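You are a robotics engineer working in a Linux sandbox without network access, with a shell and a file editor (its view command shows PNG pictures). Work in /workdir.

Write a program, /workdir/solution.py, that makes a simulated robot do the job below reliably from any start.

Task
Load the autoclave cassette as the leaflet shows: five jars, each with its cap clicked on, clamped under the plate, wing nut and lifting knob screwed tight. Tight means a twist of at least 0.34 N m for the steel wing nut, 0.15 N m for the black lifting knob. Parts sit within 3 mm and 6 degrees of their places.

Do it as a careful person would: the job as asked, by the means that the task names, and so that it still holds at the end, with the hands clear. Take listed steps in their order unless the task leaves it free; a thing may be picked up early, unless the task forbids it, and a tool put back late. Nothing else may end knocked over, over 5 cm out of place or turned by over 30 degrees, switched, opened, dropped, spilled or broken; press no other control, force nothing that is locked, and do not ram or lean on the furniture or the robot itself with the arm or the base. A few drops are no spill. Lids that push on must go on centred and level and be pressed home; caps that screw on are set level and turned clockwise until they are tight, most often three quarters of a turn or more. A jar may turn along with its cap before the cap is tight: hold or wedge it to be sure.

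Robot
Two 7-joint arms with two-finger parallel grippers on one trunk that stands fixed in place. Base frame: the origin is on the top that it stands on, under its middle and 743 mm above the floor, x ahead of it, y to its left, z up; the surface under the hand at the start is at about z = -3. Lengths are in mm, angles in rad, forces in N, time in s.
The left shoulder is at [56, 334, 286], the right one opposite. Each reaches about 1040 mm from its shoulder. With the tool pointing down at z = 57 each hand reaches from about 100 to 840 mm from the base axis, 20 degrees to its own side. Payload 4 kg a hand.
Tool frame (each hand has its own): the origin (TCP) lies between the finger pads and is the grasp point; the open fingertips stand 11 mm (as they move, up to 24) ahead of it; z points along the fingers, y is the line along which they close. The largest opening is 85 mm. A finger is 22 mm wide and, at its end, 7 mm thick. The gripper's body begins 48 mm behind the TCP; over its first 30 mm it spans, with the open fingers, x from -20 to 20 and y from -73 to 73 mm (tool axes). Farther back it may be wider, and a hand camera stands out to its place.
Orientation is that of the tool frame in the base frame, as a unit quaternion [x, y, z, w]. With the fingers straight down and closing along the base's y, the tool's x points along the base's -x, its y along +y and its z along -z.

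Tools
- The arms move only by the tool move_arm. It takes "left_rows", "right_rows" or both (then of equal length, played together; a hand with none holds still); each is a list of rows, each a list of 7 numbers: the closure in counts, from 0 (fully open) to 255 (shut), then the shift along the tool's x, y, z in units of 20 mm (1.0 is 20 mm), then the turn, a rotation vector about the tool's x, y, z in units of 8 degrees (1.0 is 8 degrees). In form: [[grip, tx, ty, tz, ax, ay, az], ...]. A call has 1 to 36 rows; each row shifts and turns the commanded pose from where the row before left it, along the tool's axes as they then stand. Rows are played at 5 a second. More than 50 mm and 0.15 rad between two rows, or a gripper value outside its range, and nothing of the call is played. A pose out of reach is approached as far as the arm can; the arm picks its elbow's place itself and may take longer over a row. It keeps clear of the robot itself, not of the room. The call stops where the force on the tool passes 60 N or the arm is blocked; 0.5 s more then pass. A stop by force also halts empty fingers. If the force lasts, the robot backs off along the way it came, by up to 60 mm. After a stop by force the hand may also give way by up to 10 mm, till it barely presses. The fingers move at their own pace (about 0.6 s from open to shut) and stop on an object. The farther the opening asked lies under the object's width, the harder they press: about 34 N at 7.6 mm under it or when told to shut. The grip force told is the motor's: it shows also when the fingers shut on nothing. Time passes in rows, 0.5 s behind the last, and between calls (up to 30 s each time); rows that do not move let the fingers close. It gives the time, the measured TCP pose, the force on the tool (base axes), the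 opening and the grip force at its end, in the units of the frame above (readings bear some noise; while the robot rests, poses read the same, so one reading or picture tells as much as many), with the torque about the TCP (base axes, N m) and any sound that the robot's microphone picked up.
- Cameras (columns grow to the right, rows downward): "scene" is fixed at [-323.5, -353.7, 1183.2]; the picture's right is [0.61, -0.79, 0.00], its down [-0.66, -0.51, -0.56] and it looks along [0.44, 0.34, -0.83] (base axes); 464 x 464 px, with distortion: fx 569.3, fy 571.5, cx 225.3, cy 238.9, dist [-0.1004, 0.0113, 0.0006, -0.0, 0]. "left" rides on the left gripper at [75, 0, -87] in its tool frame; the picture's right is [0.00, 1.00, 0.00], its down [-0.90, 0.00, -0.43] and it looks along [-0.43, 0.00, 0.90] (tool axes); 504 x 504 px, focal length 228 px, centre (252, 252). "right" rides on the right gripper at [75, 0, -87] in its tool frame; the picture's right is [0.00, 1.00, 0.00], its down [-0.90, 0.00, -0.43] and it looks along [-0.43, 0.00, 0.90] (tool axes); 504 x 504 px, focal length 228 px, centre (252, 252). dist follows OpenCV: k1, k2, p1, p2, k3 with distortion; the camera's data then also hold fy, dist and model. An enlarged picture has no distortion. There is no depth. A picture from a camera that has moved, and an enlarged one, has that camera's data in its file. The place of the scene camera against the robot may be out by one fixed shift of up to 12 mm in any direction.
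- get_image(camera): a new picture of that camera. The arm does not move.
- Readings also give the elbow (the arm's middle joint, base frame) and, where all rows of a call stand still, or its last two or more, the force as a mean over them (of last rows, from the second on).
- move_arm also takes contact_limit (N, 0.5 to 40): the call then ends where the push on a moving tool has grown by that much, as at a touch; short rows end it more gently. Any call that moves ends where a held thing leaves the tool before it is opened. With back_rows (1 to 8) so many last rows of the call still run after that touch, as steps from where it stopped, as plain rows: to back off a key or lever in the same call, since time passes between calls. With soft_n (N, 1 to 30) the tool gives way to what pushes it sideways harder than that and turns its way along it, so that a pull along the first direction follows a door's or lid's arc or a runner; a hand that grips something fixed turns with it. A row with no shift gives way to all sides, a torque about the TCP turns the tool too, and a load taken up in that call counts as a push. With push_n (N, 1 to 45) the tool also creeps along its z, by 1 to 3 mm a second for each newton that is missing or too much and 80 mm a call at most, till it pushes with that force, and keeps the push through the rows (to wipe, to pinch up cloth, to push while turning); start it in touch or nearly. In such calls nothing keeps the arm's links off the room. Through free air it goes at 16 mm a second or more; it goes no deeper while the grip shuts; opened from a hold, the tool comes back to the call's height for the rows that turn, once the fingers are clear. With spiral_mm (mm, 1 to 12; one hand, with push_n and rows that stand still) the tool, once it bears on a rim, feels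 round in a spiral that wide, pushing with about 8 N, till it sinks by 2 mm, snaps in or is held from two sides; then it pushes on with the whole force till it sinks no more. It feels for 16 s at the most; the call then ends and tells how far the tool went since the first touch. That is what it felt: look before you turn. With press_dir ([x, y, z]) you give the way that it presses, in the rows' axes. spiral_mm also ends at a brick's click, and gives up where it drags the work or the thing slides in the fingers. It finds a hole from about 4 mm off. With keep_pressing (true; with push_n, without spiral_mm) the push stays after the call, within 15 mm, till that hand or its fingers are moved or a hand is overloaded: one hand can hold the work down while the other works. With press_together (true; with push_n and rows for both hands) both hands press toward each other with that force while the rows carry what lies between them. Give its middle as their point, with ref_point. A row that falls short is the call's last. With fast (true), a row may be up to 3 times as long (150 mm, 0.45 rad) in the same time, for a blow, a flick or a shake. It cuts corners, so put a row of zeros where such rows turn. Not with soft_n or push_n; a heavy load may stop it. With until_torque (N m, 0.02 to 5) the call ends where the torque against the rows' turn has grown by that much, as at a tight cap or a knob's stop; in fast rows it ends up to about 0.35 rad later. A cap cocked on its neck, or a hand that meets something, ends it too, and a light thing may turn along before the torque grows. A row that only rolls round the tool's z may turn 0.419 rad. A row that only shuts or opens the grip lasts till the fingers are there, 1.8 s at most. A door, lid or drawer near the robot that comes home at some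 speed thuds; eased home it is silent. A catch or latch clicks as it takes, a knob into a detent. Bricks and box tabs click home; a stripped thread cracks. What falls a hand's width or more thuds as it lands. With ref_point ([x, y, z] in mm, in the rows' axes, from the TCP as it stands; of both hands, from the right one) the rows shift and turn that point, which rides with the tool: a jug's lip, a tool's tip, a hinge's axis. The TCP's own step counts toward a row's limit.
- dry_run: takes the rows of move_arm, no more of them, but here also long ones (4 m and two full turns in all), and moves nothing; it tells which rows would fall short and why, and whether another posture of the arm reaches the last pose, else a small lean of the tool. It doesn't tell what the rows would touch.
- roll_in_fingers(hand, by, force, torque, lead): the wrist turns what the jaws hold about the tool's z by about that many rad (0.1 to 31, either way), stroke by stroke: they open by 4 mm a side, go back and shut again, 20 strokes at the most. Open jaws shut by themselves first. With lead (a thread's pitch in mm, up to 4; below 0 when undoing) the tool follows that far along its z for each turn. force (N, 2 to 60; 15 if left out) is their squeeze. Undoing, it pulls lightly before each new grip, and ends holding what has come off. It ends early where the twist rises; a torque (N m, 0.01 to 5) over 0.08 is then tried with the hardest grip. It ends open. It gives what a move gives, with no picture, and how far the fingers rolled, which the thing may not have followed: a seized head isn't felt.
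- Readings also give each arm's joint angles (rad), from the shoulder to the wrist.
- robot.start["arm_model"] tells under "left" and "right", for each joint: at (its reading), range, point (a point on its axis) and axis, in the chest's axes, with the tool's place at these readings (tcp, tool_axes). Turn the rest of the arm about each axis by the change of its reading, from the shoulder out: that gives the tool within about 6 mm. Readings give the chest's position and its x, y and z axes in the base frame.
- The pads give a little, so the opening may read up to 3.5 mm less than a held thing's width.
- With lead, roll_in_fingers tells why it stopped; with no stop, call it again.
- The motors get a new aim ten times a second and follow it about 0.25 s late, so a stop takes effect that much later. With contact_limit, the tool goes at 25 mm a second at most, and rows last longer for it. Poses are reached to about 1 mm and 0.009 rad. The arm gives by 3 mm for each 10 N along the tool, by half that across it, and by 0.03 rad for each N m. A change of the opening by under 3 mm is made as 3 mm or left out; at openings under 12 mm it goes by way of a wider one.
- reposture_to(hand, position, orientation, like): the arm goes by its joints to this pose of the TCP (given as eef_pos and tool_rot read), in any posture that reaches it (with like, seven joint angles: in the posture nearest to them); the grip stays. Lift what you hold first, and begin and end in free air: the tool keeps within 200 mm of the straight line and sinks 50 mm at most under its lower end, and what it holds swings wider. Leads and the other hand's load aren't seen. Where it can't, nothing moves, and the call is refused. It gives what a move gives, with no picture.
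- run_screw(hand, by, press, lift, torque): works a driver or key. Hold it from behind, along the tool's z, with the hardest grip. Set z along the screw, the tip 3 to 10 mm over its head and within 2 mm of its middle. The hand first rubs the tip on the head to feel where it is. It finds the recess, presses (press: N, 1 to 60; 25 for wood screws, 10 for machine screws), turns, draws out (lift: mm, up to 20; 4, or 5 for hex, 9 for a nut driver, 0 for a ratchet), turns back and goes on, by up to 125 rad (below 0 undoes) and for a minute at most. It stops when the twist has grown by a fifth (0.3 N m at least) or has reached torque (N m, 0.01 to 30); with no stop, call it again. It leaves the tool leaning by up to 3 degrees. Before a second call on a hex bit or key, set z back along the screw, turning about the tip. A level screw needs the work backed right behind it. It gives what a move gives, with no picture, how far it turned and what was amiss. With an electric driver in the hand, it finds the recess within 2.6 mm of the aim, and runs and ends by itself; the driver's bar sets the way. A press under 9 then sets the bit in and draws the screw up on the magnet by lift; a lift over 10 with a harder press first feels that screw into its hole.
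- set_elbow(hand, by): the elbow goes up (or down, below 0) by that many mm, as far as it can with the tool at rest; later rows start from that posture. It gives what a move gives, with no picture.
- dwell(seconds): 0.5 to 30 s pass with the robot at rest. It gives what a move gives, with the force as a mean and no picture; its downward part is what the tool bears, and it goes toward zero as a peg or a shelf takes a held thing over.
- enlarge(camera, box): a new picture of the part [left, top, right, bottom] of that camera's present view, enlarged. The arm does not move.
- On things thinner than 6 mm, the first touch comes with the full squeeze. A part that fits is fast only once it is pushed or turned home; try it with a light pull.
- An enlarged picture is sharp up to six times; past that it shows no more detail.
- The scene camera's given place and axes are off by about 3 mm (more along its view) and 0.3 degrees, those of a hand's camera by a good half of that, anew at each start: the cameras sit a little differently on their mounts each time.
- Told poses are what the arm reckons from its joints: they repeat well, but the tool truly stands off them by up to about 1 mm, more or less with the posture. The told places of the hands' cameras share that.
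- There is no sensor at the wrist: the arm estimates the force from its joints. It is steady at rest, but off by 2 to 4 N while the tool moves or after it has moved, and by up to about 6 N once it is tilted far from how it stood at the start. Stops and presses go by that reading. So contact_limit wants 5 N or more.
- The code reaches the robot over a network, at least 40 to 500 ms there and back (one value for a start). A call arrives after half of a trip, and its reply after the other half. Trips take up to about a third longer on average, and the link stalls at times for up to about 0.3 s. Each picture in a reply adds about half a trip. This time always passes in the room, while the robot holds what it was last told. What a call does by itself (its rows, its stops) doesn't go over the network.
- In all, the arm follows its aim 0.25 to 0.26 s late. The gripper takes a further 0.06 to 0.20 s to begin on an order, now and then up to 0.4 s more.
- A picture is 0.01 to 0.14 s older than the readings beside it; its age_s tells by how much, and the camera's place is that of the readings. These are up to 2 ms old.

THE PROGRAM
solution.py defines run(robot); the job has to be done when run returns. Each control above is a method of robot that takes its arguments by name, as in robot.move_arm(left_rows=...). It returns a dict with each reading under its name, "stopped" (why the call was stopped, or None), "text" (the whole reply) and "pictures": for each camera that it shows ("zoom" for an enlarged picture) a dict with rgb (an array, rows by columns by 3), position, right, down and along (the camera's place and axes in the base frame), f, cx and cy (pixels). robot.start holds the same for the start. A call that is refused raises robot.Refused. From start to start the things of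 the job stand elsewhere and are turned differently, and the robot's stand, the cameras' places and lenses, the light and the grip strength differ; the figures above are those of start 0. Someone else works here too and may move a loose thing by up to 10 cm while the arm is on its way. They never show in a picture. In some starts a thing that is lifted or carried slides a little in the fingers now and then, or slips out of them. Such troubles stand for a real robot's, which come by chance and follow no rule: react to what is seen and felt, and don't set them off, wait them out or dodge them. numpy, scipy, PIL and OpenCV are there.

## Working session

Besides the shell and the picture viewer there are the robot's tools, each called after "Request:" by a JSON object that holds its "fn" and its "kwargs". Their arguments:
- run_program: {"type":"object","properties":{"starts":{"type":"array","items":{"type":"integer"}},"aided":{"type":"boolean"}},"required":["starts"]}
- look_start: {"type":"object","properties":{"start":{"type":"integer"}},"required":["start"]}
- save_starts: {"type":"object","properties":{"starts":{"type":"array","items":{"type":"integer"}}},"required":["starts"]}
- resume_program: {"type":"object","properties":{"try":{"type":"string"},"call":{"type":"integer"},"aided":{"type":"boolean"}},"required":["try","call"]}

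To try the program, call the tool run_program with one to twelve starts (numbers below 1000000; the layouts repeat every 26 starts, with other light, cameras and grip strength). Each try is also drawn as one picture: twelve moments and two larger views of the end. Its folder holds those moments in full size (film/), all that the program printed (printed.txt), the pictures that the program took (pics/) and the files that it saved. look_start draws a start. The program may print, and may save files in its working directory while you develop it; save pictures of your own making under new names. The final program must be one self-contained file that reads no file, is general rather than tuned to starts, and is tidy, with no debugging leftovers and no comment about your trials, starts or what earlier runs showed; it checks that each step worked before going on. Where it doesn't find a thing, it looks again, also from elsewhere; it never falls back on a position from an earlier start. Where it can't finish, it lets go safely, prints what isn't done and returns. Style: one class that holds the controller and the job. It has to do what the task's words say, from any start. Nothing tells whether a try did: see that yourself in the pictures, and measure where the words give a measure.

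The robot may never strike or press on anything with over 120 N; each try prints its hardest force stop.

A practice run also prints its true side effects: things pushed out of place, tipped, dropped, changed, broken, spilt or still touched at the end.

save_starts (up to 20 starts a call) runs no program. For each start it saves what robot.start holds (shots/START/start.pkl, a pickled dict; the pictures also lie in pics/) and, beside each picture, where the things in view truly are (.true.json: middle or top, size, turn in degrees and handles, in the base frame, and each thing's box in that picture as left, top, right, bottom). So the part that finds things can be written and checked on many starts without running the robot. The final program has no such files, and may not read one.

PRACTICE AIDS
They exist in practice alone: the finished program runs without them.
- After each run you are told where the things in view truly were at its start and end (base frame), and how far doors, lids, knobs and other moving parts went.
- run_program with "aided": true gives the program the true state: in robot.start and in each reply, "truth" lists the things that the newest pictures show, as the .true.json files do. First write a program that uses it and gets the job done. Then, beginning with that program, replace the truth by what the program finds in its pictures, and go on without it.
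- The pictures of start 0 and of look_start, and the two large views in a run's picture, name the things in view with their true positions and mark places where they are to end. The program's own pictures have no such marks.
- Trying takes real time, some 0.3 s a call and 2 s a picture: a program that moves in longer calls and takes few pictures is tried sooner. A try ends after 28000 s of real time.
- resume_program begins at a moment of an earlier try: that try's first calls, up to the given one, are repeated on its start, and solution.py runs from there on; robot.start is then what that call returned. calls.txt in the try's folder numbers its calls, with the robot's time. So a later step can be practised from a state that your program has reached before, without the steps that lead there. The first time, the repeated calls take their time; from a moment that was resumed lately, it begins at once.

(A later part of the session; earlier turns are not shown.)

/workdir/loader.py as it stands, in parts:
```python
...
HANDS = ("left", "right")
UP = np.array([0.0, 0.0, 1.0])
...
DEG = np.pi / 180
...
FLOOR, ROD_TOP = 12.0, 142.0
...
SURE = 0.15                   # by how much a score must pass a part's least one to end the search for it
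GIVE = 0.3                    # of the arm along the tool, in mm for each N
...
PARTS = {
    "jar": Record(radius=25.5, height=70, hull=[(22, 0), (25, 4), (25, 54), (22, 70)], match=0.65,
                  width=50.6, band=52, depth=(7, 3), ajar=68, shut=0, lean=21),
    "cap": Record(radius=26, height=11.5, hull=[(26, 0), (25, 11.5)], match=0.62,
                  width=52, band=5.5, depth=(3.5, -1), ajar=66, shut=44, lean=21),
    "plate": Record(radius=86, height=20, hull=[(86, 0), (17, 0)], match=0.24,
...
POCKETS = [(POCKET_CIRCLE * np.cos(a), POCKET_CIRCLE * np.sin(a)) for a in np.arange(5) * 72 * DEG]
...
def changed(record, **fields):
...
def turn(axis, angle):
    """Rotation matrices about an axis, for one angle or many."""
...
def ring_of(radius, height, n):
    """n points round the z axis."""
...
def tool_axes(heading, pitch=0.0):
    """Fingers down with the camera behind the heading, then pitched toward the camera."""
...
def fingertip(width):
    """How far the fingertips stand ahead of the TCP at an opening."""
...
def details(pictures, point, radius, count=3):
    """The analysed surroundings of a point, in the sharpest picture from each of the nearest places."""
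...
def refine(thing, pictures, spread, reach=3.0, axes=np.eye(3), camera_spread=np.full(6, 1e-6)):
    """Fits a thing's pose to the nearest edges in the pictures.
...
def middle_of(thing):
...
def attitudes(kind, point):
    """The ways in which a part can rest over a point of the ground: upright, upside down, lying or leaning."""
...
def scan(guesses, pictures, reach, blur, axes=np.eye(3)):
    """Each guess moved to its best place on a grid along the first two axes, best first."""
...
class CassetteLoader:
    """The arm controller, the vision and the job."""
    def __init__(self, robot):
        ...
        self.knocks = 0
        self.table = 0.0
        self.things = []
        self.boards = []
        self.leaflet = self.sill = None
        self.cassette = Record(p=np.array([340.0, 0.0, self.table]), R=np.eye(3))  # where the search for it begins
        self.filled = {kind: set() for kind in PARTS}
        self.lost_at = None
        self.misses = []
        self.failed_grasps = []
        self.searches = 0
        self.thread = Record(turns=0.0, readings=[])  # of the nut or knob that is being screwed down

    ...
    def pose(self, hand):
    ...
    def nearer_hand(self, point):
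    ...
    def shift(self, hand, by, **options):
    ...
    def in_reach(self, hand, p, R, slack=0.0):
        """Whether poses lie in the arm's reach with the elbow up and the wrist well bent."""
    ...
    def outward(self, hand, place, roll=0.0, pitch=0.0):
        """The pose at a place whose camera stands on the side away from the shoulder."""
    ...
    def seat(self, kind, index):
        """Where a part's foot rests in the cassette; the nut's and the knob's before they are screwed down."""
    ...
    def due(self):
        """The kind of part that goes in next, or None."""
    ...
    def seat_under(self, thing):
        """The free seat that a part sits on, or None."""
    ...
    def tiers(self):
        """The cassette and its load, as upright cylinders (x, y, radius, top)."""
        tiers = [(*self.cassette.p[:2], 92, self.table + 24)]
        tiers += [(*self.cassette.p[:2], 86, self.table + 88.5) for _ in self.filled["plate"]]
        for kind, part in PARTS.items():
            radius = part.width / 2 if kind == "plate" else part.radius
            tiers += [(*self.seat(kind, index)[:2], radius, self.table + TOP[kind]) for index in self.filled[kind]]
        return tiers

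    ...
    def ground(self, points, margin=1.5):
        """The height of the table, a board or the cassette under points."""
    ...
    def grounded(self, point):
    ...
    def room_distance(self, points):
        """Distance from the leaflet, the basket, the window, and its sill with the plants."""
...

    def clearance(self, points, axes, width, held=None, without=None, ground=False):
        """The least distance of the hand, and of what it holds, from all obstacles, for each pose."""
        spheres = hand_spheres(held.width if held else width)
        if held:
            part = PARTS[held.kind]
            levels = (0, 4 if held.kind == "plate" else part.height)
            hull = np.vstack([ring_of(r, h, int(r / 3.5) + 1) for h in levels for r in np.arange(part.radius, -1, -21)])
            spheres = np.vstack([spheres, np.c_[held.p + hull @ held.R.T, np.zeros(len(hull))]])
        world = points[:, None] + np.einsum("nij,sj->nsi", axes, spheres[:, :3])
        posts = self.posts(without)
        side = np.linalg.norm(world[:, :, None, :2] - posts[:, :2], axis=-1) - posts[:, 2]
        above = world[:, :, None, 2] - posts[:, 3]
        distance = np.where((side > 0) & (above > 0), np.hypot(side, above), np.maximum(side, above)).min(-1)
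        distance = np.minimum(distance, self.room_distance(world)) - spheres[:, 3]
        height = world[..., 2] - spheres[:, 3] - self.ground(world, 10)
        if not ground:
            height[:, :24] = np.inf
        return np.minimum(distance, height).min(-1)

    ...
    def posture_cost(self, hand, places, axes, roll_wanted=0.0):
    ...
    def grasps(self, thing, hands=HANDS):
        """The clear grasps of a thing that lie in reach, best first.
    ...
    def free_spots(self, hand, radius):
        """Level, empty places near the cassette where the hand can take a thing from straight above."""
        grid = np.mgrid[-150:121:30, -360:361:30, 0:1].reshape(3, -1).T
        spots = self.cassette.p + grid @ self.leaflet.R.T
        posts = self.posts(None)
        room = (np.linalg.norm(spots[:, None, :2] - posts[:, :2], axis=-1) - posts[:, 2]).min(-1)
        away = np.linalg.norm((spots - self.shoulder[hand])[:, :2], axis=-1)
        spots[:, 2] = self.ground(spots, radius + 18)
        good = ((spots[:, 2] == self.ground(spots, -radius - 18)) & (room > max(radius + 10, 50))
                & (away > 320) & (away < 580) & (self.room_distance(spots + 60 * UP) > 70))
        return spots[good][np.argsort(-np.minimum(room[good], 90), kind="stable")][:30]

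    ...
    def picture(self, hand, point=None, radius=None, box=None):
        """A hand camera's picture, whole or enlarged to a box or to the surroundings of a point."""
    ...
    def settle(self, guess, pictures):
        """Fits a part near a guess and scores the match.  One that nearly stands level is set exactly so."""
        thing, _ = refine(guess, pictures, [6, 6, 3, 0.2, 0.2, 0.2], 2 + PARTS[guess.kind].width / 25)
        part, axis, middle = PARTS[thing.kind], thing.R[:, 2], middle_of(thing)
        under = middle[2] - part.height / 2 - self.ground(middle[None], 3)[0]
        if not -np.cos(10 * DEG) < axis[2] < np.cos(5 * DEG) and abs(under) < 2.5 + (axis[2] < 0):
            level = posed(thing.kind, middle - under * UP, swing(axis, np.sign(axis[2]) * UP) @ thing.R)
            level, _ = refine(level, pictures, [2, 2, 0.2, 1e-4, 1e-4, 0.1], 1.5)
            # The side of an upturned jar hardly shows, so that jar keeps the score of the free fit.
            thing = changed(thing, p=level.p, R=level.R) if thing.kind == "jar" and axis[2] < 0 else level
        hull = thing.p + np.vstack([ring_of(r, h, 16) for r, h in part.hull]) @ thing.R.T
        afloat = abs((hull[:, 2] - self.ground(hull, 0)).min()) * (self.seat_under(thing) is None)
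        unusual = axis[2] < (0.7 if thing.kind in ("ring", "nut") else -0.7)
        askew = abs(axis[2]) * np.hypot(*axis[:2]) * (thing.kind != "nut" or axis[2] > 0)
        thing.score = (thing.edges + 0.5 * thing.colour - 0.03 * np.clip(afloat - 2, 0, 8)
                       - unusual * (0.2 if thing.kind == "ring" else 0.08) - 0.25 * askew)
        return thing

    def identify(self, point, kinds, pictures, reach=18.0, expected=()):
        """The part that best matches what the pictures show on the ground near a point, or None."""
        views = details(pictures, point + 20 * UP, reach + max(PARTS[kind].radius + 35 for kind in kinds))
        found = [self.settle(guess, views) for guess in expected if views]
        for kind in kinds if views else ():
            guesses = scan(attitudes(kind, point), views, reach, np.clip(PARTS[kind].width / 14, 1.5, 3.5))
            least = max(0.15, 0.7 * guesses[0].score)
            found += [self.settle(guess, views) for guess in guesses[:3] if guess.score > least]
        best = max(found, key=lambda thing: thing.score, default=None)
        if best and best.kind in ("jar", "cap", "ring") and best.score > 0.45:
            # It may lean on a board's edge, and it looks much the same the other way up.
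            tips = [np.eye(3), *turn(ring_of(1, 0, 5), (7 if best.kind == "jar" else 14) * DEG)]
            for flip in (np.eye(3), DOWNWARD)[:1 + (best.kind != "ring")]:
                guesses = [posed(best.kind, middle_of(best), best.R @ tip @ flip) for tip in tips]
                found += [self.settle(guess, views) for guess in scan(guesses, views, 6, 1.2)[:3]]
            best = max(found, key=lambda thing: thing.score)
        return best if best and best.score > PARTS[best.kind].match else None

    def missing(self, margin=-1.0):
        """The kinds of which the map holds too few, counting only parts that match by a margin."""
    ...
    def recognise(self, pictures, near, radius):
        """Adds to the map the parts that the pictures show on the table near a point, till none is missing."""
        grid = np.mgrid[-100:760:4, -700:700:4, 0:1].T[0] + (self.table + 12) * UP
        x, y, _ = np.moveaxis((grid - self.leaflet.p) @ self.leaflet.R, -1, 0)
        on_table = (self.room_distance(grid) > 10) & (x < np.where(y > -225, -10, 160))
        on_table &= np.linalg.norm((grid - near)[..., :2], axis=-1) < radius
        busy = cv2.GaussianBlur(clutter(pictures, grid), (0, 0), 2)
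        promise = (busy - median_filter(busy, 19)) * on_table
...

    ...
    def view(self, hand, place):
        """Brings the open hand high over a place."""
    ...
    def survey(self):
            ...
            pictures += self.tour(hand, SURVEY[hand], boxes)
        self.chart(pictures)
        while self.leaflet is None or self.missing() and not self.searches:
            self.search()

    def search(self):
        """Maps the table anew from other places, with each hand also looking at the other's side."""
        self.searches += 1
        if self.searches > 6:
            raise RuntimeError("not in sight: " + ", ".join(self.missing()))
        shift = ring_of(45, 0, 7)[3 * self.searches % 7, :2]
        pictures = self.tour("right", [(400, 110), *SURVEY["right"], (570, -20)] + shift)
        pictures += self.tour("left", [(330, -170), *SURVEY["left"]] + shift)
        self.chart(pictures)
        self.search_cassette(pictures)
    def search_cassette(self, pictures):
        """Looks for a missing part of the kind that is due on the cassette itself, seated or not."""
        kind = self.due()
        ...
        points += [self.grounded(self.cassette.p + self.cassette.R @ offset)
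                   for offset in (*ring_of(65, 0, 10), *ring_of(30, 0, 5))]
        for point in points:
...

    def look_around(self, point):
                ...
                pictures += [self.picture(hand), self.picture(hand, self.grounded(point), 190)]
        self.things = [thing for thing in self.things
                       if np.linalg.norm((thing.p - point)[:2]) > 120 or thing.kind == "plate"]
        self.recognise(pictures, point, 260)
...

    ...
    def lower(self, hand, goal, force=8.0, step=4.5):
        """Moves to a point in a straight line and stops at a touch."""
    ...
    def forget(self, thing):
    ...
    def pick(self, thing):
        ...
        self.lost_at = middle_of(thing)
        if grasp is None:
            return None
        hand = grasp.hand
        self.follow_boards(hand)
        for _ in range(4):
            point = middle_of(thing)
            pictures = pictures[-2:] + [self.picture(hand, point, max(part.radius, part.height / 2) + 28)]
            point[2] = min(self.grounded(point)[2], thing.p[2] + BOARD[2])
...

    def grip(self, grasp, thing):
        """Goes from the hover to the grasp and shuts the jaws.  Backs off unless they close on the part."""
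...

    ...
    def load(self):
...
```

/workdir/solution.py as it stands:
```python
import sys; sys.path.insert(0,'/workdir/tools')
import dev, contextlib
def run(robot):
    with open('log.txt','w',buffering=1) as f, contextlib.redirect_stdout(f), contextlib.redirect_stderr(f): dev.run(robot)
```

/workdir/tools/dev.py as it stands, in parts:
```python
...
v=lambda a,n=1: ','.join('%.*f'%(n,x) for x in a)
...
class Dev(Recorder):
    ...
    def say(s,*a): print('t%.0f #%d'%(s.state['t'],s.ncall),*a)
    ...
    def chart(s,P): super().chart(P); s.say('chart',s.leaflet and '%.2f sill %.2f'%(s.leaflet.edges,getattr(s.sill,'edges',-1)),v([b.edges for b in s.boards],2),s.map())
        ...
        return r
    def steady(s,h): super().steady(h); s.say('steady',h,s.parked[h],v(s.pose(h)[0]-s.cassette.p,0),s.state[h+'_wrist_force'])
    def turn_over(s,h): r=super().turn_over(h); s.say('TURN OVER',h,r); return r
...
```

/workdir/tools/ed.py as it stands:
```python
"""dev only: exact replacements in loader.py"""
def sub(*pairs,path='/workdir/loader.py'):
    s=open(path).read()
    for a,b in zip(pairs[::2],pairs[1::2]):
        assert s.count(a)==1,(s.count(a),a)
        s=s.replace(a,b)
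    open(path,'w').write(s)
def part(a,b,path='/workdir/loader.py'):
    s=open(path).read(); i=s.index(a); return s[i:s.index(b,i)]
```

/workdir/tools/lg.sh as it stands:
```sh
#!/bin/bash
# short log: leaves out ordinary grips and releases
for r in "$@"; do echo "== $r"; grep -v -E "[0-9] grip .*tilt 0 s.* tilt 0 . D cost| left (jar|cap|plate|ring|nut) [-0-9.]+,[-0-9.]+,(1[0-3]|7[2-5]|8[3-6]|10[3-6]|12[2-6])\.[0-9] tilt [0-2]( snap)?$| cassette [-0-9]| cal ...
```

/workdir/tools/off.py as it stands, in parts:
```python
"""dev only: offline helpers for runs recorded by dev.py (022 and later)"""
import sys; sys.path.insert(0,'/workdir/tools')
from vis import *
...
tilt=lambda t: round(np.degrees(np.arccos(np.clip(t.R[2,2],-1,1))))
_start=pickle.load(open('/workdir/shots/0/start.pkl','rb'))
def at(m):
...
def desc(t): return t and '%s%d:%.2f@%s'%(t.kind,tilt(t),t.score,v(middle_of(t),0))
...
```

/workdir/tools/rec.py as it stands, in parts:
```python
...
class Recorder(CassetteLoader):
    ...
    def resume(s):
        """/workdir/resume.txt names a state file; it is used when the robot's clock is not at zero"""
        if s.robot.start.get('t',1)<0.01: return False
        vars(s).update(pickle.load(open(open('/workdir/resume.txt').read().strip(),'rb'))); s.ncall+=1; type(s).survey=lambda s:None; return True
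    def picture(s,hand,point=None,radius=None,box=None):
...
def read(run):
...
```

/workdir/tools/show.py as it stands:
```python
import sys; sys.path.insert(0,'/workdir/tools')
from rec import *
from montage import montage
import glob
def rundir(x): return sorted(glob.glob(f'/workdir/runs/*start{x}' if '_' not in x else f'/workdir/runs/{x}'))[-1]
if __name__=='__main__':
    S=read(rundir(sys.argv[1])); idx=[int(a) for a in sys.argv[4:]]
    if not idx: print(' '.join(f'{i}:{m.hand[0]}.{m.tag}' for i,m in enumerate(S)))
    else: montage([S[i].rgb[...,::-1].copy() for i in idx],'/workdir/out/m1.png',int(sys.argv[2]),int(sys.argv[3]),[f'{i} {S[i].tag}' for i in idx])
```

View /workdir/out/m1.png

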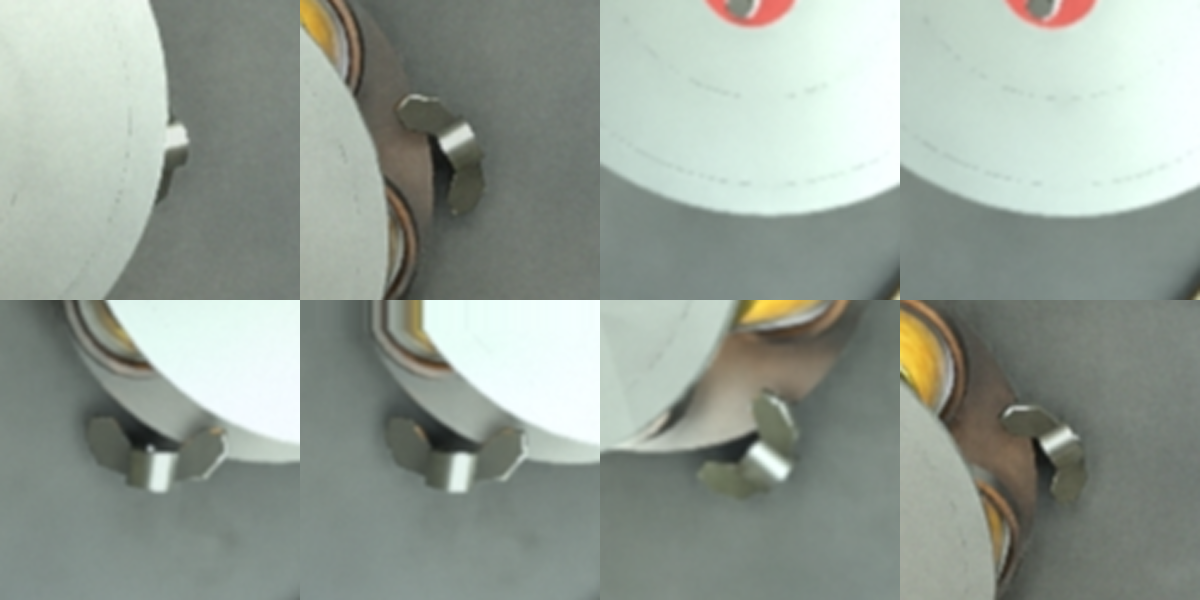

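```bash
cd /workdir && cat > /tmp/e.py <<'E'
import sys; sys.path.insert(0,'/workdir/tools')
from ed import *
sub('''        tiers = [(*self.cassette.p[:2], 92, self.table + 24)]
''','''        tiers = [(*self.cassette.p[:2], radius, self.table + top) for radius, top in ((92, FLOOR), (75, 24))]
        tiers += [(*self.seat("jar", index)[:2], 29, self.table + 24) for index in range(len(POCKETS))]
''',
'''    def clearance(self, points, axes''','''    def post_distance(self, points):
        """Level distance from all that stands on the table."""
        posts = self.posts(None)
        return (np.linalg.norm(points[..., None, :2] - posts[:, :2], axis=-1) - posts[:, 2]).min(-1)

    def clearance(self, points, axes''',
'''        posts = self.posts(None)
        room = (np.linalg.norm(spots[:, None, :2] - posts[:, :2], axis=-1) - posts[:, 2]).min(-1)
''','''        room = self.post_distance(spots)
''',
'''        views = details(pictures, point + 20 * UP, reach + max(PARTS[kind].radius + 35 for kind in kinds))
''','''        rays = [np.linspace(point + 20 * UP, camera.p, 40) for camera in pictures]
        unhidden = [camera for camera, ray in zip(pictures, rays) if (ray[:, 2] > self.ground(ray, 0)).all()]
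        views = details(unhidden or pictures, point + 20 * UP, reach + max(PARTS[kind].radius + 35 for kind in kinds))
''',
'''        """Looks for a missing part of the kind that is due on the cassette itself, seated or not."""''',
'''        """Looks for a missing part of the kind that is due on the cassette, seated or not, and at its rim."""''',
'''(*ring_of(65, 0, 10), *ring_of(30, 0, 5))]''','''(*ring_of(65, 0, 10), *ring_of(30, 0, 5), *ring_of(108, 0, 16))]''',
'''        self.things = [thing for thing in self.things
                       if np.linalg.norm((thing.p - point)[:2]) > 120''','''        if not pictures:
            return
        self.things = [thing for thing in self.things
                       if np.linalg.norm((thing.p - point)[:2]) > 120''',
'''        if grasp is None:
            return None
        hand = grasp.hand
''','''        if grasp is None:
            if np.linalg.norm(thing.p - self.cornered) < 10:
                self.drag(thing)
            self.cornered = thing.p
            return None
        hand = grasp.hand
''',
'''        self.misses = []
''','''        self.cornered = np.full(3, np.inf)  # where a part last lay that no grasp could reach
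        self.misses = []
''',
'''    def grip(self, grasp, thing):''','''    def drag(self, thing):
        """Draws a part that no grasp can reach into the open, with the shut fingertips on top of it."""
        self.forget(thing)
        part, axis = PARTS[thing.kind], thing.R[:, 2]
        top = thing.p + min(part.band, part.height / 2) * axis
        top[2] += (part.width * np.hypot(*axis[:2]) + part.height * abs(axis[2])) / 2
        ways = top + ring_of(1, 0, 16)[:, None] * np.linspace(0, 50, 5)[:, None]
        room = np.minimum(self.room_distance(ways), self.post_distance(ways)).sum(-1)
        way = ways[np.argmax(room - 100 * self.ground(ways, part.radius).sum(-1))]
        touches = []
        for pitch in np.arange(-50, 51, 10) * DEG:
            axes = tool_axes(np.arange(0, 360, 15) * DEG, pitch)
            offsets = axes @ (11 * np.sign(pitch), 0, -fingertip(0))
            room = np.min([self.clearance(point + offsets, axes, 0) for point in (top + 40 * UP, *way)], 0)
            for hand in HANDS:
                cost = self.posture_cost(hand, top + offsets, axes) + 8 * abs(pitch) - np.minimum(room, 15)
                touches += [Record(hand=hand, pose=(top + offsets[i], axes[i]), cost=cost[i])
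                            for i in np.flatnonzero(self.in_reach(hand, top + offsets, axes) & (room > 2))]
        for touch in sorted(touches, key=lambda touch: touch.cost)[:30:2]:
            hand, (p, R) = touch.hand, touch.pose
            self.opening[hand] = 0
            if self.travel(hand, (p + 20 * UP - 50 * R[:, 2], R), [(p, R), (p + way[-1] - top, R)]):
                if not self.lower(hand, p + 12 * UP) and self.lower(hand, p - 10 * UP, force=6.0, step=1.5):
                    self.shift(hand, -GIVE * 6 * UP)
                    self.shift(hand, way[-1] - top, step=4.5, contact_limit=20.0)
                self.shift(hand, 10 * UP, step=4.5)
                self.shift(hand, -60 * R[:, 2], step=20)
                return

    def grip(self, grasp, thing):''')
sub('''    def steady(s,h)''','''    def drag(s,t): s.say('DRAG',t.kind,v(middle_of(t),0)); super().drag(t); s.say('  dragged',v(s.pose('left')[0],0),v(s.pose('right')[0],0))
    def steady(s,h)''',path='/workdir/tools/dev.py')
E
python /tmp/e.py; cat > /tmp/m.py <<'E'
import sys; sys.path.insert(0,'/workdir/tools')
from off import *
import glob,time
def st(r,i=-1):
    L=CassetteLoader(Record(start=pickle.load(open('/workdir/shots/0/start.pkl','rb')))); vars(L).update(pickle.load(open(sorted(glob.glob(f'/workdir/runs/{r}/states/*'))[i],'rb'))); return L
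S=read(rundir('039_start89')); C=[m for m in S if m.tag=='around' and m.t>810]; print(len(C))
L=st('039_start89'); L.things=[t for t in L.things if t.kind!='nut']; t0=time.time(); L.search_cassette(C); print([desc(t) for t in L.things],time.time()-t0)
L2=st('039_start89'); L2.things=[]; C=[m for m in S if m.tag=='search' and 818<m.t<902]; L2.search_cassette(C); print([desc(t) for t in L2.things])
for L in (st('039_start87'),st('039_start88'),L,L2):
    n=[t for t in L.things if t.kind=='nut']
    if not n: continue
    n=n[0]; print(desc(n),len(L.grasps(n))); k=[0]
    def travel(h,g,then):
        k[0]+=1
        if k[0]<4: print('  ',h,v(then[0][0],0),v(g[1][:,2],2),'x',v(g[1][:,0],2),v(then[1][0]-then[0][0],0),'clear %.0f'%L.clearance(g[0][None],g[1][None],0,ground=True)[0],'after',len(L.grasps(changed(n,p=n.p+then[1][0]-then[0][0]))))
    L.travel=travel; L.drag(n)
E
python /tmp/m.py; ls runs/039_start8[89]/states | grep nut | tr '\n' ' '
```

```text
4
['knob90:0.87@334,-217,11'] 22.393930912017822
[]
nut90:0.55@492,-211,4 0
   right 491,-196,37 -0.00,-0.77,-0.64 x 0.00,0.64,-0.77 0,50,0 clear 29 after 11
   right 496,-203,39 -0.45,-0.45,-0.77 x 0.54,0.54,-0.64 0,50,0 clear 26 after 11
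   right 488,-197,37 0.20,-0.74,-0.64 x -0.17,0.62,-0.77 0,50,0 clear 42 after 11
nut96:0.47@220,-36,0 0
   left 218,-32,37 0.17,0.30,-0.94 x -0.47,-0.81,-0.34 -46,-19,0 clear 29 after 7
   left 216,-36,37 0.25,0.43,-0.87 x -0.43,-0.75,-0.50 -46,-19,0 clear 36 after 7
   left 215,-36,37 0.35,0.35,-0.87 x -0.61,-0.61,-0.50 -46,-19,0 clear 38 after 7
0548_nut.pkl 0571_nut.pkl 0580_nut.pkl 0588_nut.pkl 0596_nut.pkl 0604_nut.pkl 0612_nut.pkl 0620_nut.pkl 0628_nut.pkl 0636_nut.pkl 0644_nut.pkl 0652_nut.pkl 0660_nut.pkl 0668_nut.pkl 0676_nut.pkl 0684_nut.pkl 0595_nut.pkl 0622_nut.pkl 0846_nut.pkl 
```

```bash
cd /workdir && cat >> tools/off.py <<'E'
import glob,time
def st(r,i=-1):
    L=CassetteLoader(Record(start=_start)); vars(L).update(pickle.load(open(sorted(glob.glob(f'/workdir/runs/{r}/states/*'))[i],'rb'))); return L
E
grep -n "def overlay" -A14 tools/vis.py; cat > /tmp/m.py <<'E'
import sys; sys.path.insert(0,'/workdir/tools')
from off import *
S=read(rundir('039_start89')); L=st('039_start89'); P=L.grounded(np.array([299,-69,0.]))
ims=[]
for C in ([m for m in S if m.tag=='around' and m.t>810],[m for m in S if m.tag=='search' and 818<m.t<902]):
    rays = [np.linspace(P + 20 * UP, camera.p, 40) for camera in C]
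    U = [camera for camera, ray in zip(C, rays) if (ray[:, 2] > L.ground(ray, 0)).all()]
    views=details(U,P+20*UP,24+61); print(len(C),len(U),[(v(c.p,0),round(c.f)) for c in views])
    G=scan(attitudes('nut',P),views,24,1.5); print([desc(g) for g in G[:6]]); F=[L.settle(g,views) for g in G[:6]]; print([desc(g) for g in F])
    G=scan(attitudes('nut',P),views,3,1.5); print([desc(g) for g in G[:6]]); F=[L.settle(g,views) for g in G[:6]]; print([(desc(g),round(g.edges,2)) for g in F])
    for c in views: print([round(refine(max(F,key=lambda t:t.score),[c],[1e-3]*6,1)[0].edges,2)],end=' ')
    print()
E
python /tmp/m.py
```

```text
22:def overlay(m,things,scale=1):
23-    im=cv2.resize((m.rgb[...,::-1]*(0.6+0.4*m.free[...,None])+[0,0,60]*(1-m.free[...,None])).astype(np.uint8),None,fx=scale,fy=scale)
24-    for t in things:
25-        for u,v in (project(m,contour(t,m)[0])+.5)*scale-.5: cv2.circle(im,(int(np.clip(u,-99,9999)*16),int(np.clip(v,-99,9999)*16)),22,(255,0,0) if t.kind in('jar','cap','plate','board') else (0,255,0),-1,cv2.LINE_AA,4)
26-    return im
27-RUNS=['019_start28','021_start30','021_start33','021_start38','021_start43']
4 2 [('292,-139,411', 430)]
['nut90:0.36@297,-67,0', 'nut90:0.31@293,-62,0', 'nut90:0.31@297,-67,0', 'nut90:0.29@301,-71,0', 'nut90:0.28@292,-58,0', 'nut0:0.28@314,-75,2']
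['nut88:0.23@298,-69,0', 'nut91:0.09@293,-62,0', 'nut85:0.22@299,-69,-0', 'nut85:0.19@301,-70,0', 'nut89:0.03@292,-57,1', 'nut7:0.03@314,-75,2']
['nut90:0.37@298,-68,0', 'nut90:0.30@298,-68,0', 'nut90:0.29@302,-70,0', 'nut90:0.26@302,-72,0', 'nut90:0.21@296,-66,0', 'nut0:0.20@300,-72,2']
[('nut87:0.23@298,-69,0', np.float64(0.39)), ('nut89:0.14@297,-68,1', np.float64(0.28)), ('nut86:0.17@301,-70,0', np.float64(0.33)), ('nut86:0.19@301,-71,0', np.float64(0.35)), ('nut89:0.13@295,-65,0', np.float64(0.3)), ('nut0:0.20@300,-72,2', np.float64(0.22))]
[np.float64(0.39)] 
40 24 [('251,-26,415', 442), ('321,-214,409', 442), ('302,101,410', 442)]
['nut90:0.33@297,-69,0', 'nut90:0.32@293,-63,0', 'nut90:0.30@293,-63,0', 'nut0:0.29@288,-54,2', 'nut0:0.29@288,-54,2', 'nut0:0.28@290,-54,2']
['nut100:0.05@298,-70,-0', 'nut88:0.03@295,-66,-0', 'nut88:0.01@295,-65,-1', 'nut6:0.16@288,-54,0', 'nut7:0.16@288,-54,2', 'nut11:0.07@290,-56,-1']
['nut90:0.34@298,-69,0', 'nut90:0.28@298,-69,0', 'nut90:0.23@296,-66,0', 'nut90:0.23@300,-70,0', 'nut90:0.21@300,-70,0', 'nut90:0.19@296,-66,0']
[('nut98:0.04@298,-70,-1', np.float64(0.28)), ('nut92:-0.00@299,-71,-1', np.float64(0.22)), ('nut86:0.01@296,-65,-1', np.float64(0.21)), ('nut87:0.12@300,-70,-1', np.float64(0.32)), ('nut89:0.03@300,-71,-2', np.float64(0.25)), ('nut84:0.01@296,-66,-1', np.float64(0.2))]
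[np.float64(0.39)] [np.float64(0.3)] [np.float64(0.22)] 
```

```bash
cd /workdir && cat > /tmp/e.py <<'E'
import sys; sys.path.insert(0,'/workdir/tools')
from ed import *
sub('''        afloat = abs((hull[:, 2] - self.ground(hull, 0)).min()) * (self.seat_under(thing) is None)
''','''        afloat = min(abs((hull[:, 2] - self.ground(hull, margin)).min()) for margin in (0, -5))
        afloat *= self.seat_under(thing) is None
''')
sub('''open('/workdir/resume.txt').read().strip()''','''[l for l in open('/workdir/resume.txt').read().split() if 'start%s/'%os.getcwd().split('start')[-1].split('_')[0] in l][0]''',path='/workdir/tools/rec.py')
E
python /tmp/e.py; python /tmp/m.py | cut -c1-120; printf '/workdir/runs/039_start87/states/0772_nut.pkl\n/workdir/runs/039_start88/states/0571_nut.pkl\n/workdir/runs/039_start89/states/0622_nut.pkl\n' > resume.txt; echo 87 88 89 > NOSCREW; ls runs | tail -22 | tr '\n' ' '; ls runs | grep -E "^03[3-5]|^037"
```

```text
4 2 [('292,-139,411', 430)]
['nut90:0.36@297,-67,0', 'nut90:0.31@293,-62,0', 'nut90:0.31@297,-67,0', 'nut90:0.29@301,-71,0', 'nut90:0.28@292,-58,0',
['nut88:0.30@298,-69,0', 'nut91:0.18@293,-62,0', 'nut85:0.29@299,-69,-0', 'nut85:0.25@301,-70,0', 'nut89:0.10@292,-57,1'
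['nut90:0.37@298,-68,0', 'nut90:0.30@298,-68,0', 'nut90:0.29@302,-70,0', 'nut90:0.26@302,-72,0', 'nut90:0.21@296,-66,0',
[('nut87:0.30@298,-69,0', np.float64(0.39)), ('nut89:0.20@297,-68,1', np.float64(0.28)), ('nut86:0.24@301,-70,0', np.flo
[np.float64(0.39)] 
40 24 [('251,-26,415', 442), ('321,-214,409', 442), ('302,101,410', 442)]
['nut90:0.33@297,-69,0', 'nut90:0.32@293,-63,0', 'nut90:0.30@293,-63,0', 'nut0:0.29@288,-54,2', 'nut0:0.29@288,-54,2', '
['nut100:0.20@298,-70,-0', 'nut88:0.13@295,-66,-0', 'nut88:0.13@295,-65,-1', 'nut6:0.16@288,-54,0', 'nut7:0.16@288,-54,2
['nut90:0.34@298,-69,0', 'nut90:0.28@298,-69,0', 'nut90:0.23@296,-66,0', 'nut90:0.23@300,-70,0', 'nut90:0.21@300,-70,0',
[('nut98:0.20@298,-70,-1', np.float64(0.28)), ('nut92:0.14@299,-71,-1', np.float64(0.22)), ('nut86:0.11@296,-65,-1', np.
[np.float64(0.39)] [np.float64(0.3)] [np.float64(0.22)] 
036_start85 036_start86 038_start322 038_start323 038_start324 038_start325 038_start326 038_start327 038_start328 038_start329 038_start330 038_start337 039_start322 039_start326 039_start87 039_start88 039_start89 039_start90 039_start91 039_start92 039_start97 039_start98 033_start67
034_start67
035_start67
```

Request:
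{"fn": "resume_program", "kwargs": {"try": "039_start89", "call": 622, "aided": true}}

```text
start 89: the program ran to its end; ended at 1336 s after 450 calls; force stops 0; side effects: ac jar1 was dropped, not set down; ac plate was dropped, not set down; ac jar4 was dropped, not set down; picture: runs/040_start89/film.png
truly, at the start (base frame, mm): steel cassette base middle [383.0, -16.0, 62.0], turned -86.0 degrees; squash paste jar middle [290.0, 251.0, 34.0], turned 123.0 degrees; squash paste jar middle [586.0, -13.0, 26.0], turned 175.0 degrees; squash paste jar middle [253.0, 420.0, 26.0], turned -90.0 degrees; squash paste jar middle [430.0, 149.0, 34.0], turned 75.0 degrees; squash paste jar middle [207.0, 227.0, 34.0], turned 33.0 degrees; clamping plate middle [421.0, -361.0, 9.0], turned 95.0 degrees; red buffer ring middle [291.0, -378.0, 5.0], turned -57.0 degrees; gold press-on cap middle [336.0, 160.0, 5.0], turned 68.0 degrees; gold press-on cap middle [220.0, 24.0, -3.0], turned 169.0 degrees; gold press-on cap middle [166.0, 376.0, 1.0], turned -133.0 degrees; gold press-on cap middle [96.0, 8.0, -3.0], turned 59.0 degrees; gold press-on cap middle [243.0, -63.0, -3.0], turned -12.0 degrees; steel wing nut middle [248.0, -283.0, 10.0], turned 123.0 degrees; black lifting knob middle [339.0, -216.0, 13.0], turned -90.0 degrees; cassette leaflet middle [607.0, 306.0, 124.0], turned -89.0 degrees
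truly, at the end (base frame, mm): steel cassette base middle [383.0, -16.0, 62.0], turned -86.0 degrees; squash paste jar middle [361.0, 39.0, 38.0], turned 23.0 degrees; squash paste jar middle [429.0, 22.0, 38.0], turned 53.0 degrees; squash paste jar middle [324.0, -19.0, 38.0], turned 121.0 degrees; squash paste jar middle [435.0, -49.0, 38.0], turned 34.0 degrees; squash paste jar middle [369.0, -73.0, 38.0], turned -86.0 degrees; clamping plate middle [383.0, -15.0, 87.0], turned 142.0 degrees; red buffer ring middle [384.0, -15.0, 103.0], turned -26.0 degrees; gold press-on cap middle [429.0, 22.0, 71.0], turned 56.0 degrees; gold press-on cap middle [361.0, 39.0, 71.0], turned 166.0 degrees; gold press-on cap middle [369.0, -73.0, 71.0], turned -178.0 degrees; gold press-on cap middle [324.0, -19.0, 71.0], turned 39.0 degrees; gold press-on cap middle [435.0, -49.0, 71.0], turned 63.0 degrees; steel wing nut middle [299.0, -69.0, 1.0], turned 142.0 degrees; black lifting knob middle [335.0, -216.0, 13.0], turned 180.0 degrees; pink balsam middle [483.0, -610.0, 227.0], turned 95.0 degrees
truly, parts that move: radio volume knob turns from 0 (shut) to 270 (open) degrees: 0 at the start, 0 to 0 on the way, 0 at the end
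```

Request:
{"fn": "resume_program", "kwargs": {"try": "039_start88", "call": 571, "aided": true}}

```text
start 88: the program ran to its end; ended at 1138 s after 90 calls; force stops 0; side effects: none; picture: runs/041_start88/film.png
truly, at the start (base frame, mm): steel cassette base middle [331.0, 5.0, 63.0], turned -91.0 degrees; squash paste jar middle [370.0, 463.0, 27.0], turned 166.0 degrees; squash paste jar middle [500.0, -46.0, 27.0], turned -162.0 degrees; squash paste jar middle [508.0, 251.0, 29.0], turned -13.0 degrees; squash paste jar middle [363.0, 322.0, 35.0], turned 42.0 degrees; squash paste jar middle [476.0, 85.0, 27.0], turned -7.0 degrees; clamping plate middle [369.0, -338.0, 10.0], turned 87.0 degrees; red buffer ring middle [211.0, -267.0, 6.0], turned 1.0 degrees; gold press-on cap middle [391.0, 233.0, 5.0], turned 91.0 degrees; gold press-on cap middle [211.0, 449.0, -3.0], turned -131.0 degrees; gold press-on cap middle [454.0, 423.0, -3.0], turned -18.0 degrees; gold press-on cap middle [94.0, 172.0, -3.0], turned -165.0 degrees; gold press-on cap middle [273.0, 354.0, 5.0], turned -3.0 degrees; black lifting knob middle [130.0, -211.0, 6.0], turned -80.0 degrees; cassette leaflet middle [625.0, 296.0, 124.0], turned -91.0 degrees; paste jar board middle [335.0, 268.0, -4.0], turned -91.0 degrees
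truly, at the end (base frame, mm): steel cassette base middle [331.0, 5.0, 63.0], turned -91.0 degrees; squash paste jar middle [312.0, -51.0, 39.0], turned 124.0 degrees; squash paste jar middle [272.0, 7.0, 39.0], turned 18.0 degrees; squash paste jar middle [379.0, -31.0, 39.0], turned -48.0 degrees; clamping plate middle [332.0, 5.0, 87.0], turned 67.0 degrees; red buffer ring middle [332.0, 5.0, 103.0], turned 19.0 degrees; gold press-on cap middle [272.0, 7.0, 71.0], turned 140.0 degrees; steel wing nut middle [331.0, 5.0, 127.0], turned -138.0 degrees; black lifting knob middle [130.0, -211.0, 6.0], turned -80.0 degrees; red geranium middle [553.0, -604.0, 249.0], turned 89.0 degrees; pink balsam middle [386.0, -604.0, 228.0], turned 89.0 degrees
truly, parts that move: microwave timer dial turns from 0 (shut) to 300 (open) degrees: 0 at the start, 0 to 0 on the way, 0 at the end; radio volume knob turns from 0 (shut) to 270 (open) degrees: 0 at the start, 0 to 0 on the way, 0 at the end; brown parcel carton left bottom flap turns from 90 (shut) to 0 (open) degrees: 0 at the start, 0 to 0 on the way, 0 at the end; radio tuning knob turns from 0 (shut) to 270 (open) degrees: 0 at the start, 0 to 0 on the way, 0 at the end
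```

Request:
{"fn": "resume_program", "kwargs": {"try": "039_start87", "call": 772, "aided": true}}

```text
start 87: the program ran to its end; ended at 1063 s after 88 calls; force stops 0; side effects: none; picture: runs/042_start87/film.png
truly, at the start (base frame, mm): steel cassette base middle [289.0, -32.0, 66.0], turned -89.0 degrees; squash paste jar middle [179.0, 308.0, 38.0], turned -170.0 degrees; squash paste jar middle [478.0, -110.0, 30.0], turned -129.0 degrees; squash paste jar middle [429.0, -14.0, 30.0], turned 3.0 degrees; squash paste jar middle [256.0, 309.0, 38.0], turned -121.0 degrees; squash paste jar middle [426.0, 63.0, 30.0], turned 164.0 degrees; clamping plate middle [324.0, -251.0, 13.0], turned 87.0 degrees; red buffer ring middle [214.0, -481.0, 1.0], turned 14.0 degrees; gold press-on cap middle [197.0, 424.0, 0.0], turned -25.0 degrees; gold press-on cap middle [120.0, -80.0, 0.0], turned 36.0 degrees; gold press-on cap middle [25.0, 120.0, 0.0], turned 119.0 degrees; gold press-on cap middle [313.0, 117.0, 8.0], turned 17.0 degrees; gold press-on cap middle [419.0, 212.0, 8.0], turned -163.0 degrees; steel wing nut middle [313.0, -458.0, 5.0], turned -142.0 degrees; black lifting knob middle [157.0, -454.0, 9.0], turned -55.0 degrees; yellow t-shirt middle [578.0, -389.0, 30.0], its own corners (two of the hem, then the upper outer ends) [[498.0, -394.0, 0.0], [571.0, -385.0, 0.0], [628.0, -486.0, 0.0], [522.0, -313.0, 0.0]], the middle of its top edge [662.0, -411.0, 4.0], 20% lying open
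truly, at the end (base frame, mm): steel cassette base middle [289.0, -33.0, 66.0], turned -89.0 degrees; squash paste jar middle [272.0, -91.0, 42.0], turned 114.0 degrees; squash paste jar middle [339.0, 3.0, 42.0], turned -88.0 degrees; squash paste jar middle [271.0, 24.0, 42.0], turned 19.0 degrees; squash paste jar middle [338.0, -68.0, 42.0], turned 128.0 degrees; squash paste jar middle [230.0, -34.0, 42.0], turned -166.0 degrees; clamping plate middle [290.0, -33.0, 90.0], turned 39.0 degrees; red buffer ring middle [290.0, -34.0, 106.0], turned 102.0 degrees; gold press-on cap middle [272.0, -91.0, 74.0], turned -121.0 degrees; gold press-on cap middle [271.0, 24.0, 74.0], turned -2.0 degrees; gold press-on cap middle [339.0, 3.0, 74.0], turned -167.0 degrees; steel wing nut middle [289.0, -33.0, 130.0], turned 144.0 degrees; black lifting knob middle [157.0, -454.0, 9.0], turned -55.0 degrees; red geranium middle [536.0, -630.0, 252.0], turned 91.0 degrees
truly, parts that move: microwave timer dial turns from 0 (shut) to 300 (open) degrees: 0 at the start, 0 to 0 on the way, 0 at the end; radio volume knob turns from 0 (shut) to 270 (open) degrees: 0 at the start, 0 to 0 on the way, 0 at the end
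```

```bash
cd /workdir; W=170 tools/lg.sh 040_start89 041_start88 042_start87; cat runs/041_start88/stops.txt runs/042_start87/stops.txt | cut -c1-170
```

```text
== 040_start89
t819 #632 AROUND 327,-67,184 k90:0.95 missing ['nut']
t819 #632 SEARCH
t902 #704 chart 0.71 sill 0.91 0.94,0.84 k88:0.85 missing ['nut']
t902 #704 SEARCH
t970 #770 chart 0.71 sill 0.91 0.94,0.90 k89:0.93 missing ['nut']
t970 #770 SEARCH
t1041 #836 chart 0.73 sill 0.92 0.94,0.87 k90:0.88 n91:0.39 missing []
t1089 #847 NO PICK nut -81,305,1
t1099 #852 AROUND -84,294,1 k90:0.88 missing ['nut']
t1099 #852 SEARCH
t1138 #916 chart 0.71 sill 0.91 0.94,0.88 k87:0.88 n87:0.33 missing []
t1181 #926 NO PICK nut -119,-36,1
t1181 #929 AROUND -122,-26,2 k87:0.88 missing ['nut']
t1181 #929 SEARCH
t1215 #986 chart 0.76 sill 0.92 0.90,0.88 k90:0.88 n82:0.36 missing []
t1215 #995 NO PICK nut -54,-57,-1
t1253 #1003 AROUND -56,-67,0 k90:0.88 missing ['nut']
t1253 #1003 SEARCH
t1303 #1069 chart 0.70 sill 0.90 0.93,0.85 k89:0.87 missing ['nut']
t1303 #1069 SEARCH
stopped: not in sight: nut; not fitted: 1 x nut, 1 x knob
end 1336.3 real 1520 cpu 983 mem 200
== 041_start88
t958 #581 AROUND 276,-46,183 k86:0.61 n98:0.34 missing []
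t958 #581 NO PICK nut 213,-28,1
t993 #589 AROUND 220,-36,-1 k86:0.61 n96:0.43 missing []
t993 #589 DRAG nut 220,-36,0
t1040 #597   dragged 161,-69,99 490,-310,496
t1040 #597 NO PICK nut 213,-29,1
t1046 #605 AROUND 220,-36,0 k86:0.61 n93:0.51 missing []
t1063 #617 grip nut 167,-48,-1T90 s0.60 err 0.0,0.8,-1.0T90 l - cost45 50.8 77.6
t1080 #626   left nut 204.6,-84.4,3.5T32
stopped: 'noscrew'; not fitted: 1 x nut, 1 x knob
end 1137.8 real 245 cpu 76 mem 149
== 042_start87
t932 #782 AROUND 350,-76,186 k92:0.67 n89:0.40 missing []
t932 #782 NO PICK nut 489,-200,2
t966 #790 AROUND 493,-210,3 k92:0.67 n90:0.55 missing []
t966 #790 DRAG nut 492,-211,3
t984 #799   dragged 380,650,436 490,-99,82
t984 #799 NO PICK nut 488,-201,3
t991 #808 AROUND 492,-211,3 k92:0.67 n:0.61 missing []
t1009 #821 grip nut 488,-190,-6T0 s0.74 err 0.1,-0.4,-0.3T0 r - cost45 52.1 40.7
t1023 #830   left nut 411.5,-121.0,0.4T0
stopped: 'noscrew'; not fitted: 1 x nut, 1 x knob
end 1063.2 real 173 cpu 45 mem 147
  t1034 l ['lower', 'drag', 'drag'] [217.9, -32.2, 34.7] [0.5, 0.2, 0.6] stopped in row 13 (left hand):  
  t1077 l ['lower', 'set_down', 'carry'] [200.5, -85.3, 14.8] [-0.4, 2.8, -0.6] stopped in row 14 (left hand):  
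  t1120 l ['lower', 'sink', 'insert_on_rod'] [331.5, 5.3, 141.9] [1.8, 0.5, -0.1] stopped in row 4 (left hand):   
  t978 r ['lower', 'drag', 'drag'] [490.3, -195.2, 35.8] [2.6, -0.1, 2.0] stopped in row 12 (right hand)  
  t1021 r ['lower', 'set_down', 'carry'] [414.5, -120.1, 25.0] [0.2, -1.1, 2.4] stopped in row 14 (right hand)  
  t1053 r ['lower', 'sink', 'insert_on_rod'] [290.2, -33.6, 144.9] [0.8, 0.5, 0.4] stopped in row 4 (right hand):  
```

```bash
cd /workdir && python - <<'E'
import glob,json
m=[]
for f in glob.glob('/workdir/shots/*/**/*.true.json',recursive=True):
    d=json.load(open(f)); d=d if isinstance(d,list) else d.get('things',d)
    for t in d:
        if any(k in t['name'] for k in('paste jar','cap','nut','knob','ring','plate')) and 'board' not in t['name']: m.append(((t.get('centre') or t.get('middle'))[:2],t['name']))
m.sort(); print(m[:60:6])
E
cat > /tmp/e.py <<'E'
import sys; sys.path.insert(0,'/workdir/tools')
from ed import *
sub('''        self.chart(pictures)
        self.search_cassette(pictures)
''','''        self.chart(pictures)
        if self.due() in self.missing(SURE):
            self.search_cassette(pictures + self.circle_cassette())

    def circle_cassette(self):
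        """Enlarged pictures of the cassette from all sides."""
        hand, pictures = self.nearer_hand(self.cassette.p), []
        for side in ring_of(1, 0, 7) @ turn(UP, self.searches):
            eye, R = self.outward(hand, self.cassette.p + 150 * side)
            if self.view(hand, eye - R @ self.mount[hand].p):
                pictures.append(self.picture(hand, self.cassette.p + 70 * side + 30 * UP, 110))
        return pictures
''')
E
python /tmp/e.py
```

```text
[([7.0, 137.0], 'gold press-on cap'), ([25.0, 120.0], 'gold press-on cap'), ([38.0, 452.0], 'squash paste jar'), ([39.0, 150.0], 'gold press-on cap'), ([46.0, 206.0], 'squash paste jar'), ([49.0, 96.0], 'squash paste jar'), ([54.0, 448.0], 'squash paste jar'), ([63.0, -206.0], 'black lifting knob'), ([65.0, 169.0], 'squash paste jar'), ([70.0, 146.0], 'gold press-on cap')]
```

```bash
cd /workdir && sed -i 's/np.mgrid\[-100:760:4/np.mgrid[-48:760:4/' loader.py && grep -n "mgrid\[-48" loader.py
```

```text
962:        grid = np.mgrid[-48:760:4, -700:700:4, 0:1].T[0] + (self.table + 12) * UP
```

Request:
{"fn": "resume_program", "kwargs": {"try": "039_start89", "call": 622, "aided": true}}

```text
start 89: the program ran to its end; ended at 1374 s after 356 calls; force stops 0; side effects: ac jar1 was dropped, not set down; ac plate was dropped, not set down; ac jar4 was dropped, not set down; picture: runs/043_start89/film.png
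truly, at the start (base frame, mm): steel cassette base middle [383.0, -16.0, 62.0], turned -86.0 degrees; squash paste jar middle [290.0, 251.0, 34.0], turned 123.0 degrees; squash paste jar middle [586.0, -13.0, 26.0], turned 175.0 degrees; squash paste jar middle [253.0, 420.0, 26.0], turned -90.0 degrees; squash paste jar middle [430.0, 149.0, 34.0], turned 75.0 degrees; squash paste jar middle [207.0, 227.0, 34.0], turned 33.0 degrees; clamping plate middle [421.0, -361.0, 9.0], turned 95.0 degrees; red buffer ring middle [291.0, -378.0, 5.0], turned -57.0 degrees; gold press-on cap middle [336.0, 160.0, 5.0], turned 68.0 degrees; gold press-on cap middle [220.0, 24.0, -3.0], turned 169.0 degrees; gold press-on cap middle [166.0, 376.0, 1.0], turned -133.0 degrees; gold press-on cap middle [96.0, 8.0, -3.0], turned 59.0 degrees; gold press-on cap middle [243.0, -63.0, -3.0], turned -12.0 degrees; steel wing nut middle [248.0, -283.0, 10.0], turned 123.0 degrees; black lifting knob middle [339.0, -216.0, 13.0], turned -90.0 degrees; cassette leaflet middle [607.0, 306.0, 124.0], turned -89.0 degrees
truly, at the end (base frame, mm): steel cassette base middle [383.0, -16.0, 62.0], turned -86.0 degrees; squash paste jar middle [361.0, 39.0, 38.0], turned 23.0 degrees; squash paste jar middle [324.0, -20.0, 38.0], turned 121.0 degrees; squash paste jar middle [435.0, -49.0, 38.0], turned 34.0 degrees; squash paste jar middle [369.0, -74.0, 38.0], turned -86.0 degrees; clamping plate middle [383.0, -15.0, 87.0], turned 142.0 degrees; red buffer ring middle [384.0, -16.0, 103.0], turned -26.0 degrees; gold press-on cap middle [369.0, -74.0, 71.0], turned -178.0 degrees; gold press-on cap middle [324.0, -20.0, 71.0], turned 39.0 degrees; gold press-on cap middle [435.0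, -49.0, 71.0], turned 63.0 degrees; steel wing nut middle [383.0, -16.0, 126.0], turned 42.0 degrees; black lifting knob middle [335.0, -216.0, 13.0], turned 180.0 degrees; pink balsam middle [483.0, -610.0, 227.0], turned 95.0 degrees; red geranium middle [648.0, -593.0, 249.0], turned 95.0 degrees
truly, parts that move: radio volume knob turns from 0 (shut) to 270 (open) degrees: 0 at the start, 0 to 0 on the way, 0 at the end; radio tuning knob turns from 0 (shut) to 270 (open) degrees: 0 at the start, 0 to 0 on the way, 0 at the end; microwave timer dial turns from 0 (shut) to 300 (open) degrees: 0 at the start, 0 to 0 on the way, 0 at the end
```

```bash
cd /workdir; W=170 tools/lg.sh 043_start89; cat runs/043_start89/stops.txt | cut -c1-150
```

```text
== 043_start89
t819 #632 AROUND 327,-67,184 k90:0.95 missing ['nut']
t819 #632 SEARCH
t903 #704 chart 0.71 sill 0.92 0.94,0.84 k89:0.78 missing ['nut']
t950 #726 SEARCH
t1021 #792 chart 0.72 sill 0.91 0.93,0.89 k90:0.91 n132:0.35 missing []
t1069 #814 NO PICK nut 293,-78,1
t1103 #822 AROUND 299,-70,2 k90:0.91 missing ['nut']
t1103 #822 SEARCH
t1178 #889 chart 0.75 sill 0.91 0.94,0.88 k90:0.88 missing ['nut']
t1225 #911 DRAG nut 299,-70,1
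t1272 #920   dragged 252,-138,87 490,-309,496
t1272 #920 NO PICK nut 293,-78,-0
t1277 #928 AROUND 299,-70,1 k90:0.88 n90:0.38 missing []
t1323 #941 grip nut 247,-96,-0T90 s0.60 err 0.5,-0.7,-0.2T90 l - cost56 50.8 45.5
t1338 #950   left nut 260.9,-109.7,3.6T32
stopped: 'noscrew'; not fitted: 1 x nut, 1 x knob
end 1373.9 real 1077 cpu 611 mem 201
  t1266 l ['lower', 'drag', 'drag'] [297.5, -81.3, 33.8] [2.3, 2.2, 0.0] stopped in row 13 (left hand):  
  t1335 l ['lower', 'set_down', 'carry'] [258.5, -109.1, 14.1] [-0.1, -0.3, -1.5] stopped in row 14 (left hand):  
  t1364 l ['lower', 'sink', 'insert_on_rod'] [383.4, -16.4, 142.0] [2.0, 0.5, 0.4] stopped in row 4 (left hand):   
```

```bash
cd /workdir && cat > /tmp/e.py <<'E'
import sys; sys.path.insert(0,'/workdir/tools')
from ed import *
sub('''            if np.linalg.norm(thing.p - self.cornered) < 10:
''','''            open_on_top = thing.kind == "jar" and thing.R[2, 2] > 0.75
            if np.linalg.norm(thing.p - self.cornered) < 10 and not open_on_top:
''')
E
python /tmp/e.py; rm -f NOSCREW resume.txt; awk 'length>120' loader.py; python -m pyflakes loader.py 2>&1 | head; cp loader.py /tmp/loader_v11.py; cp loader.py solution.py; python -c "import solution"
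```

```text
python3.13: No module named pyflakes
```

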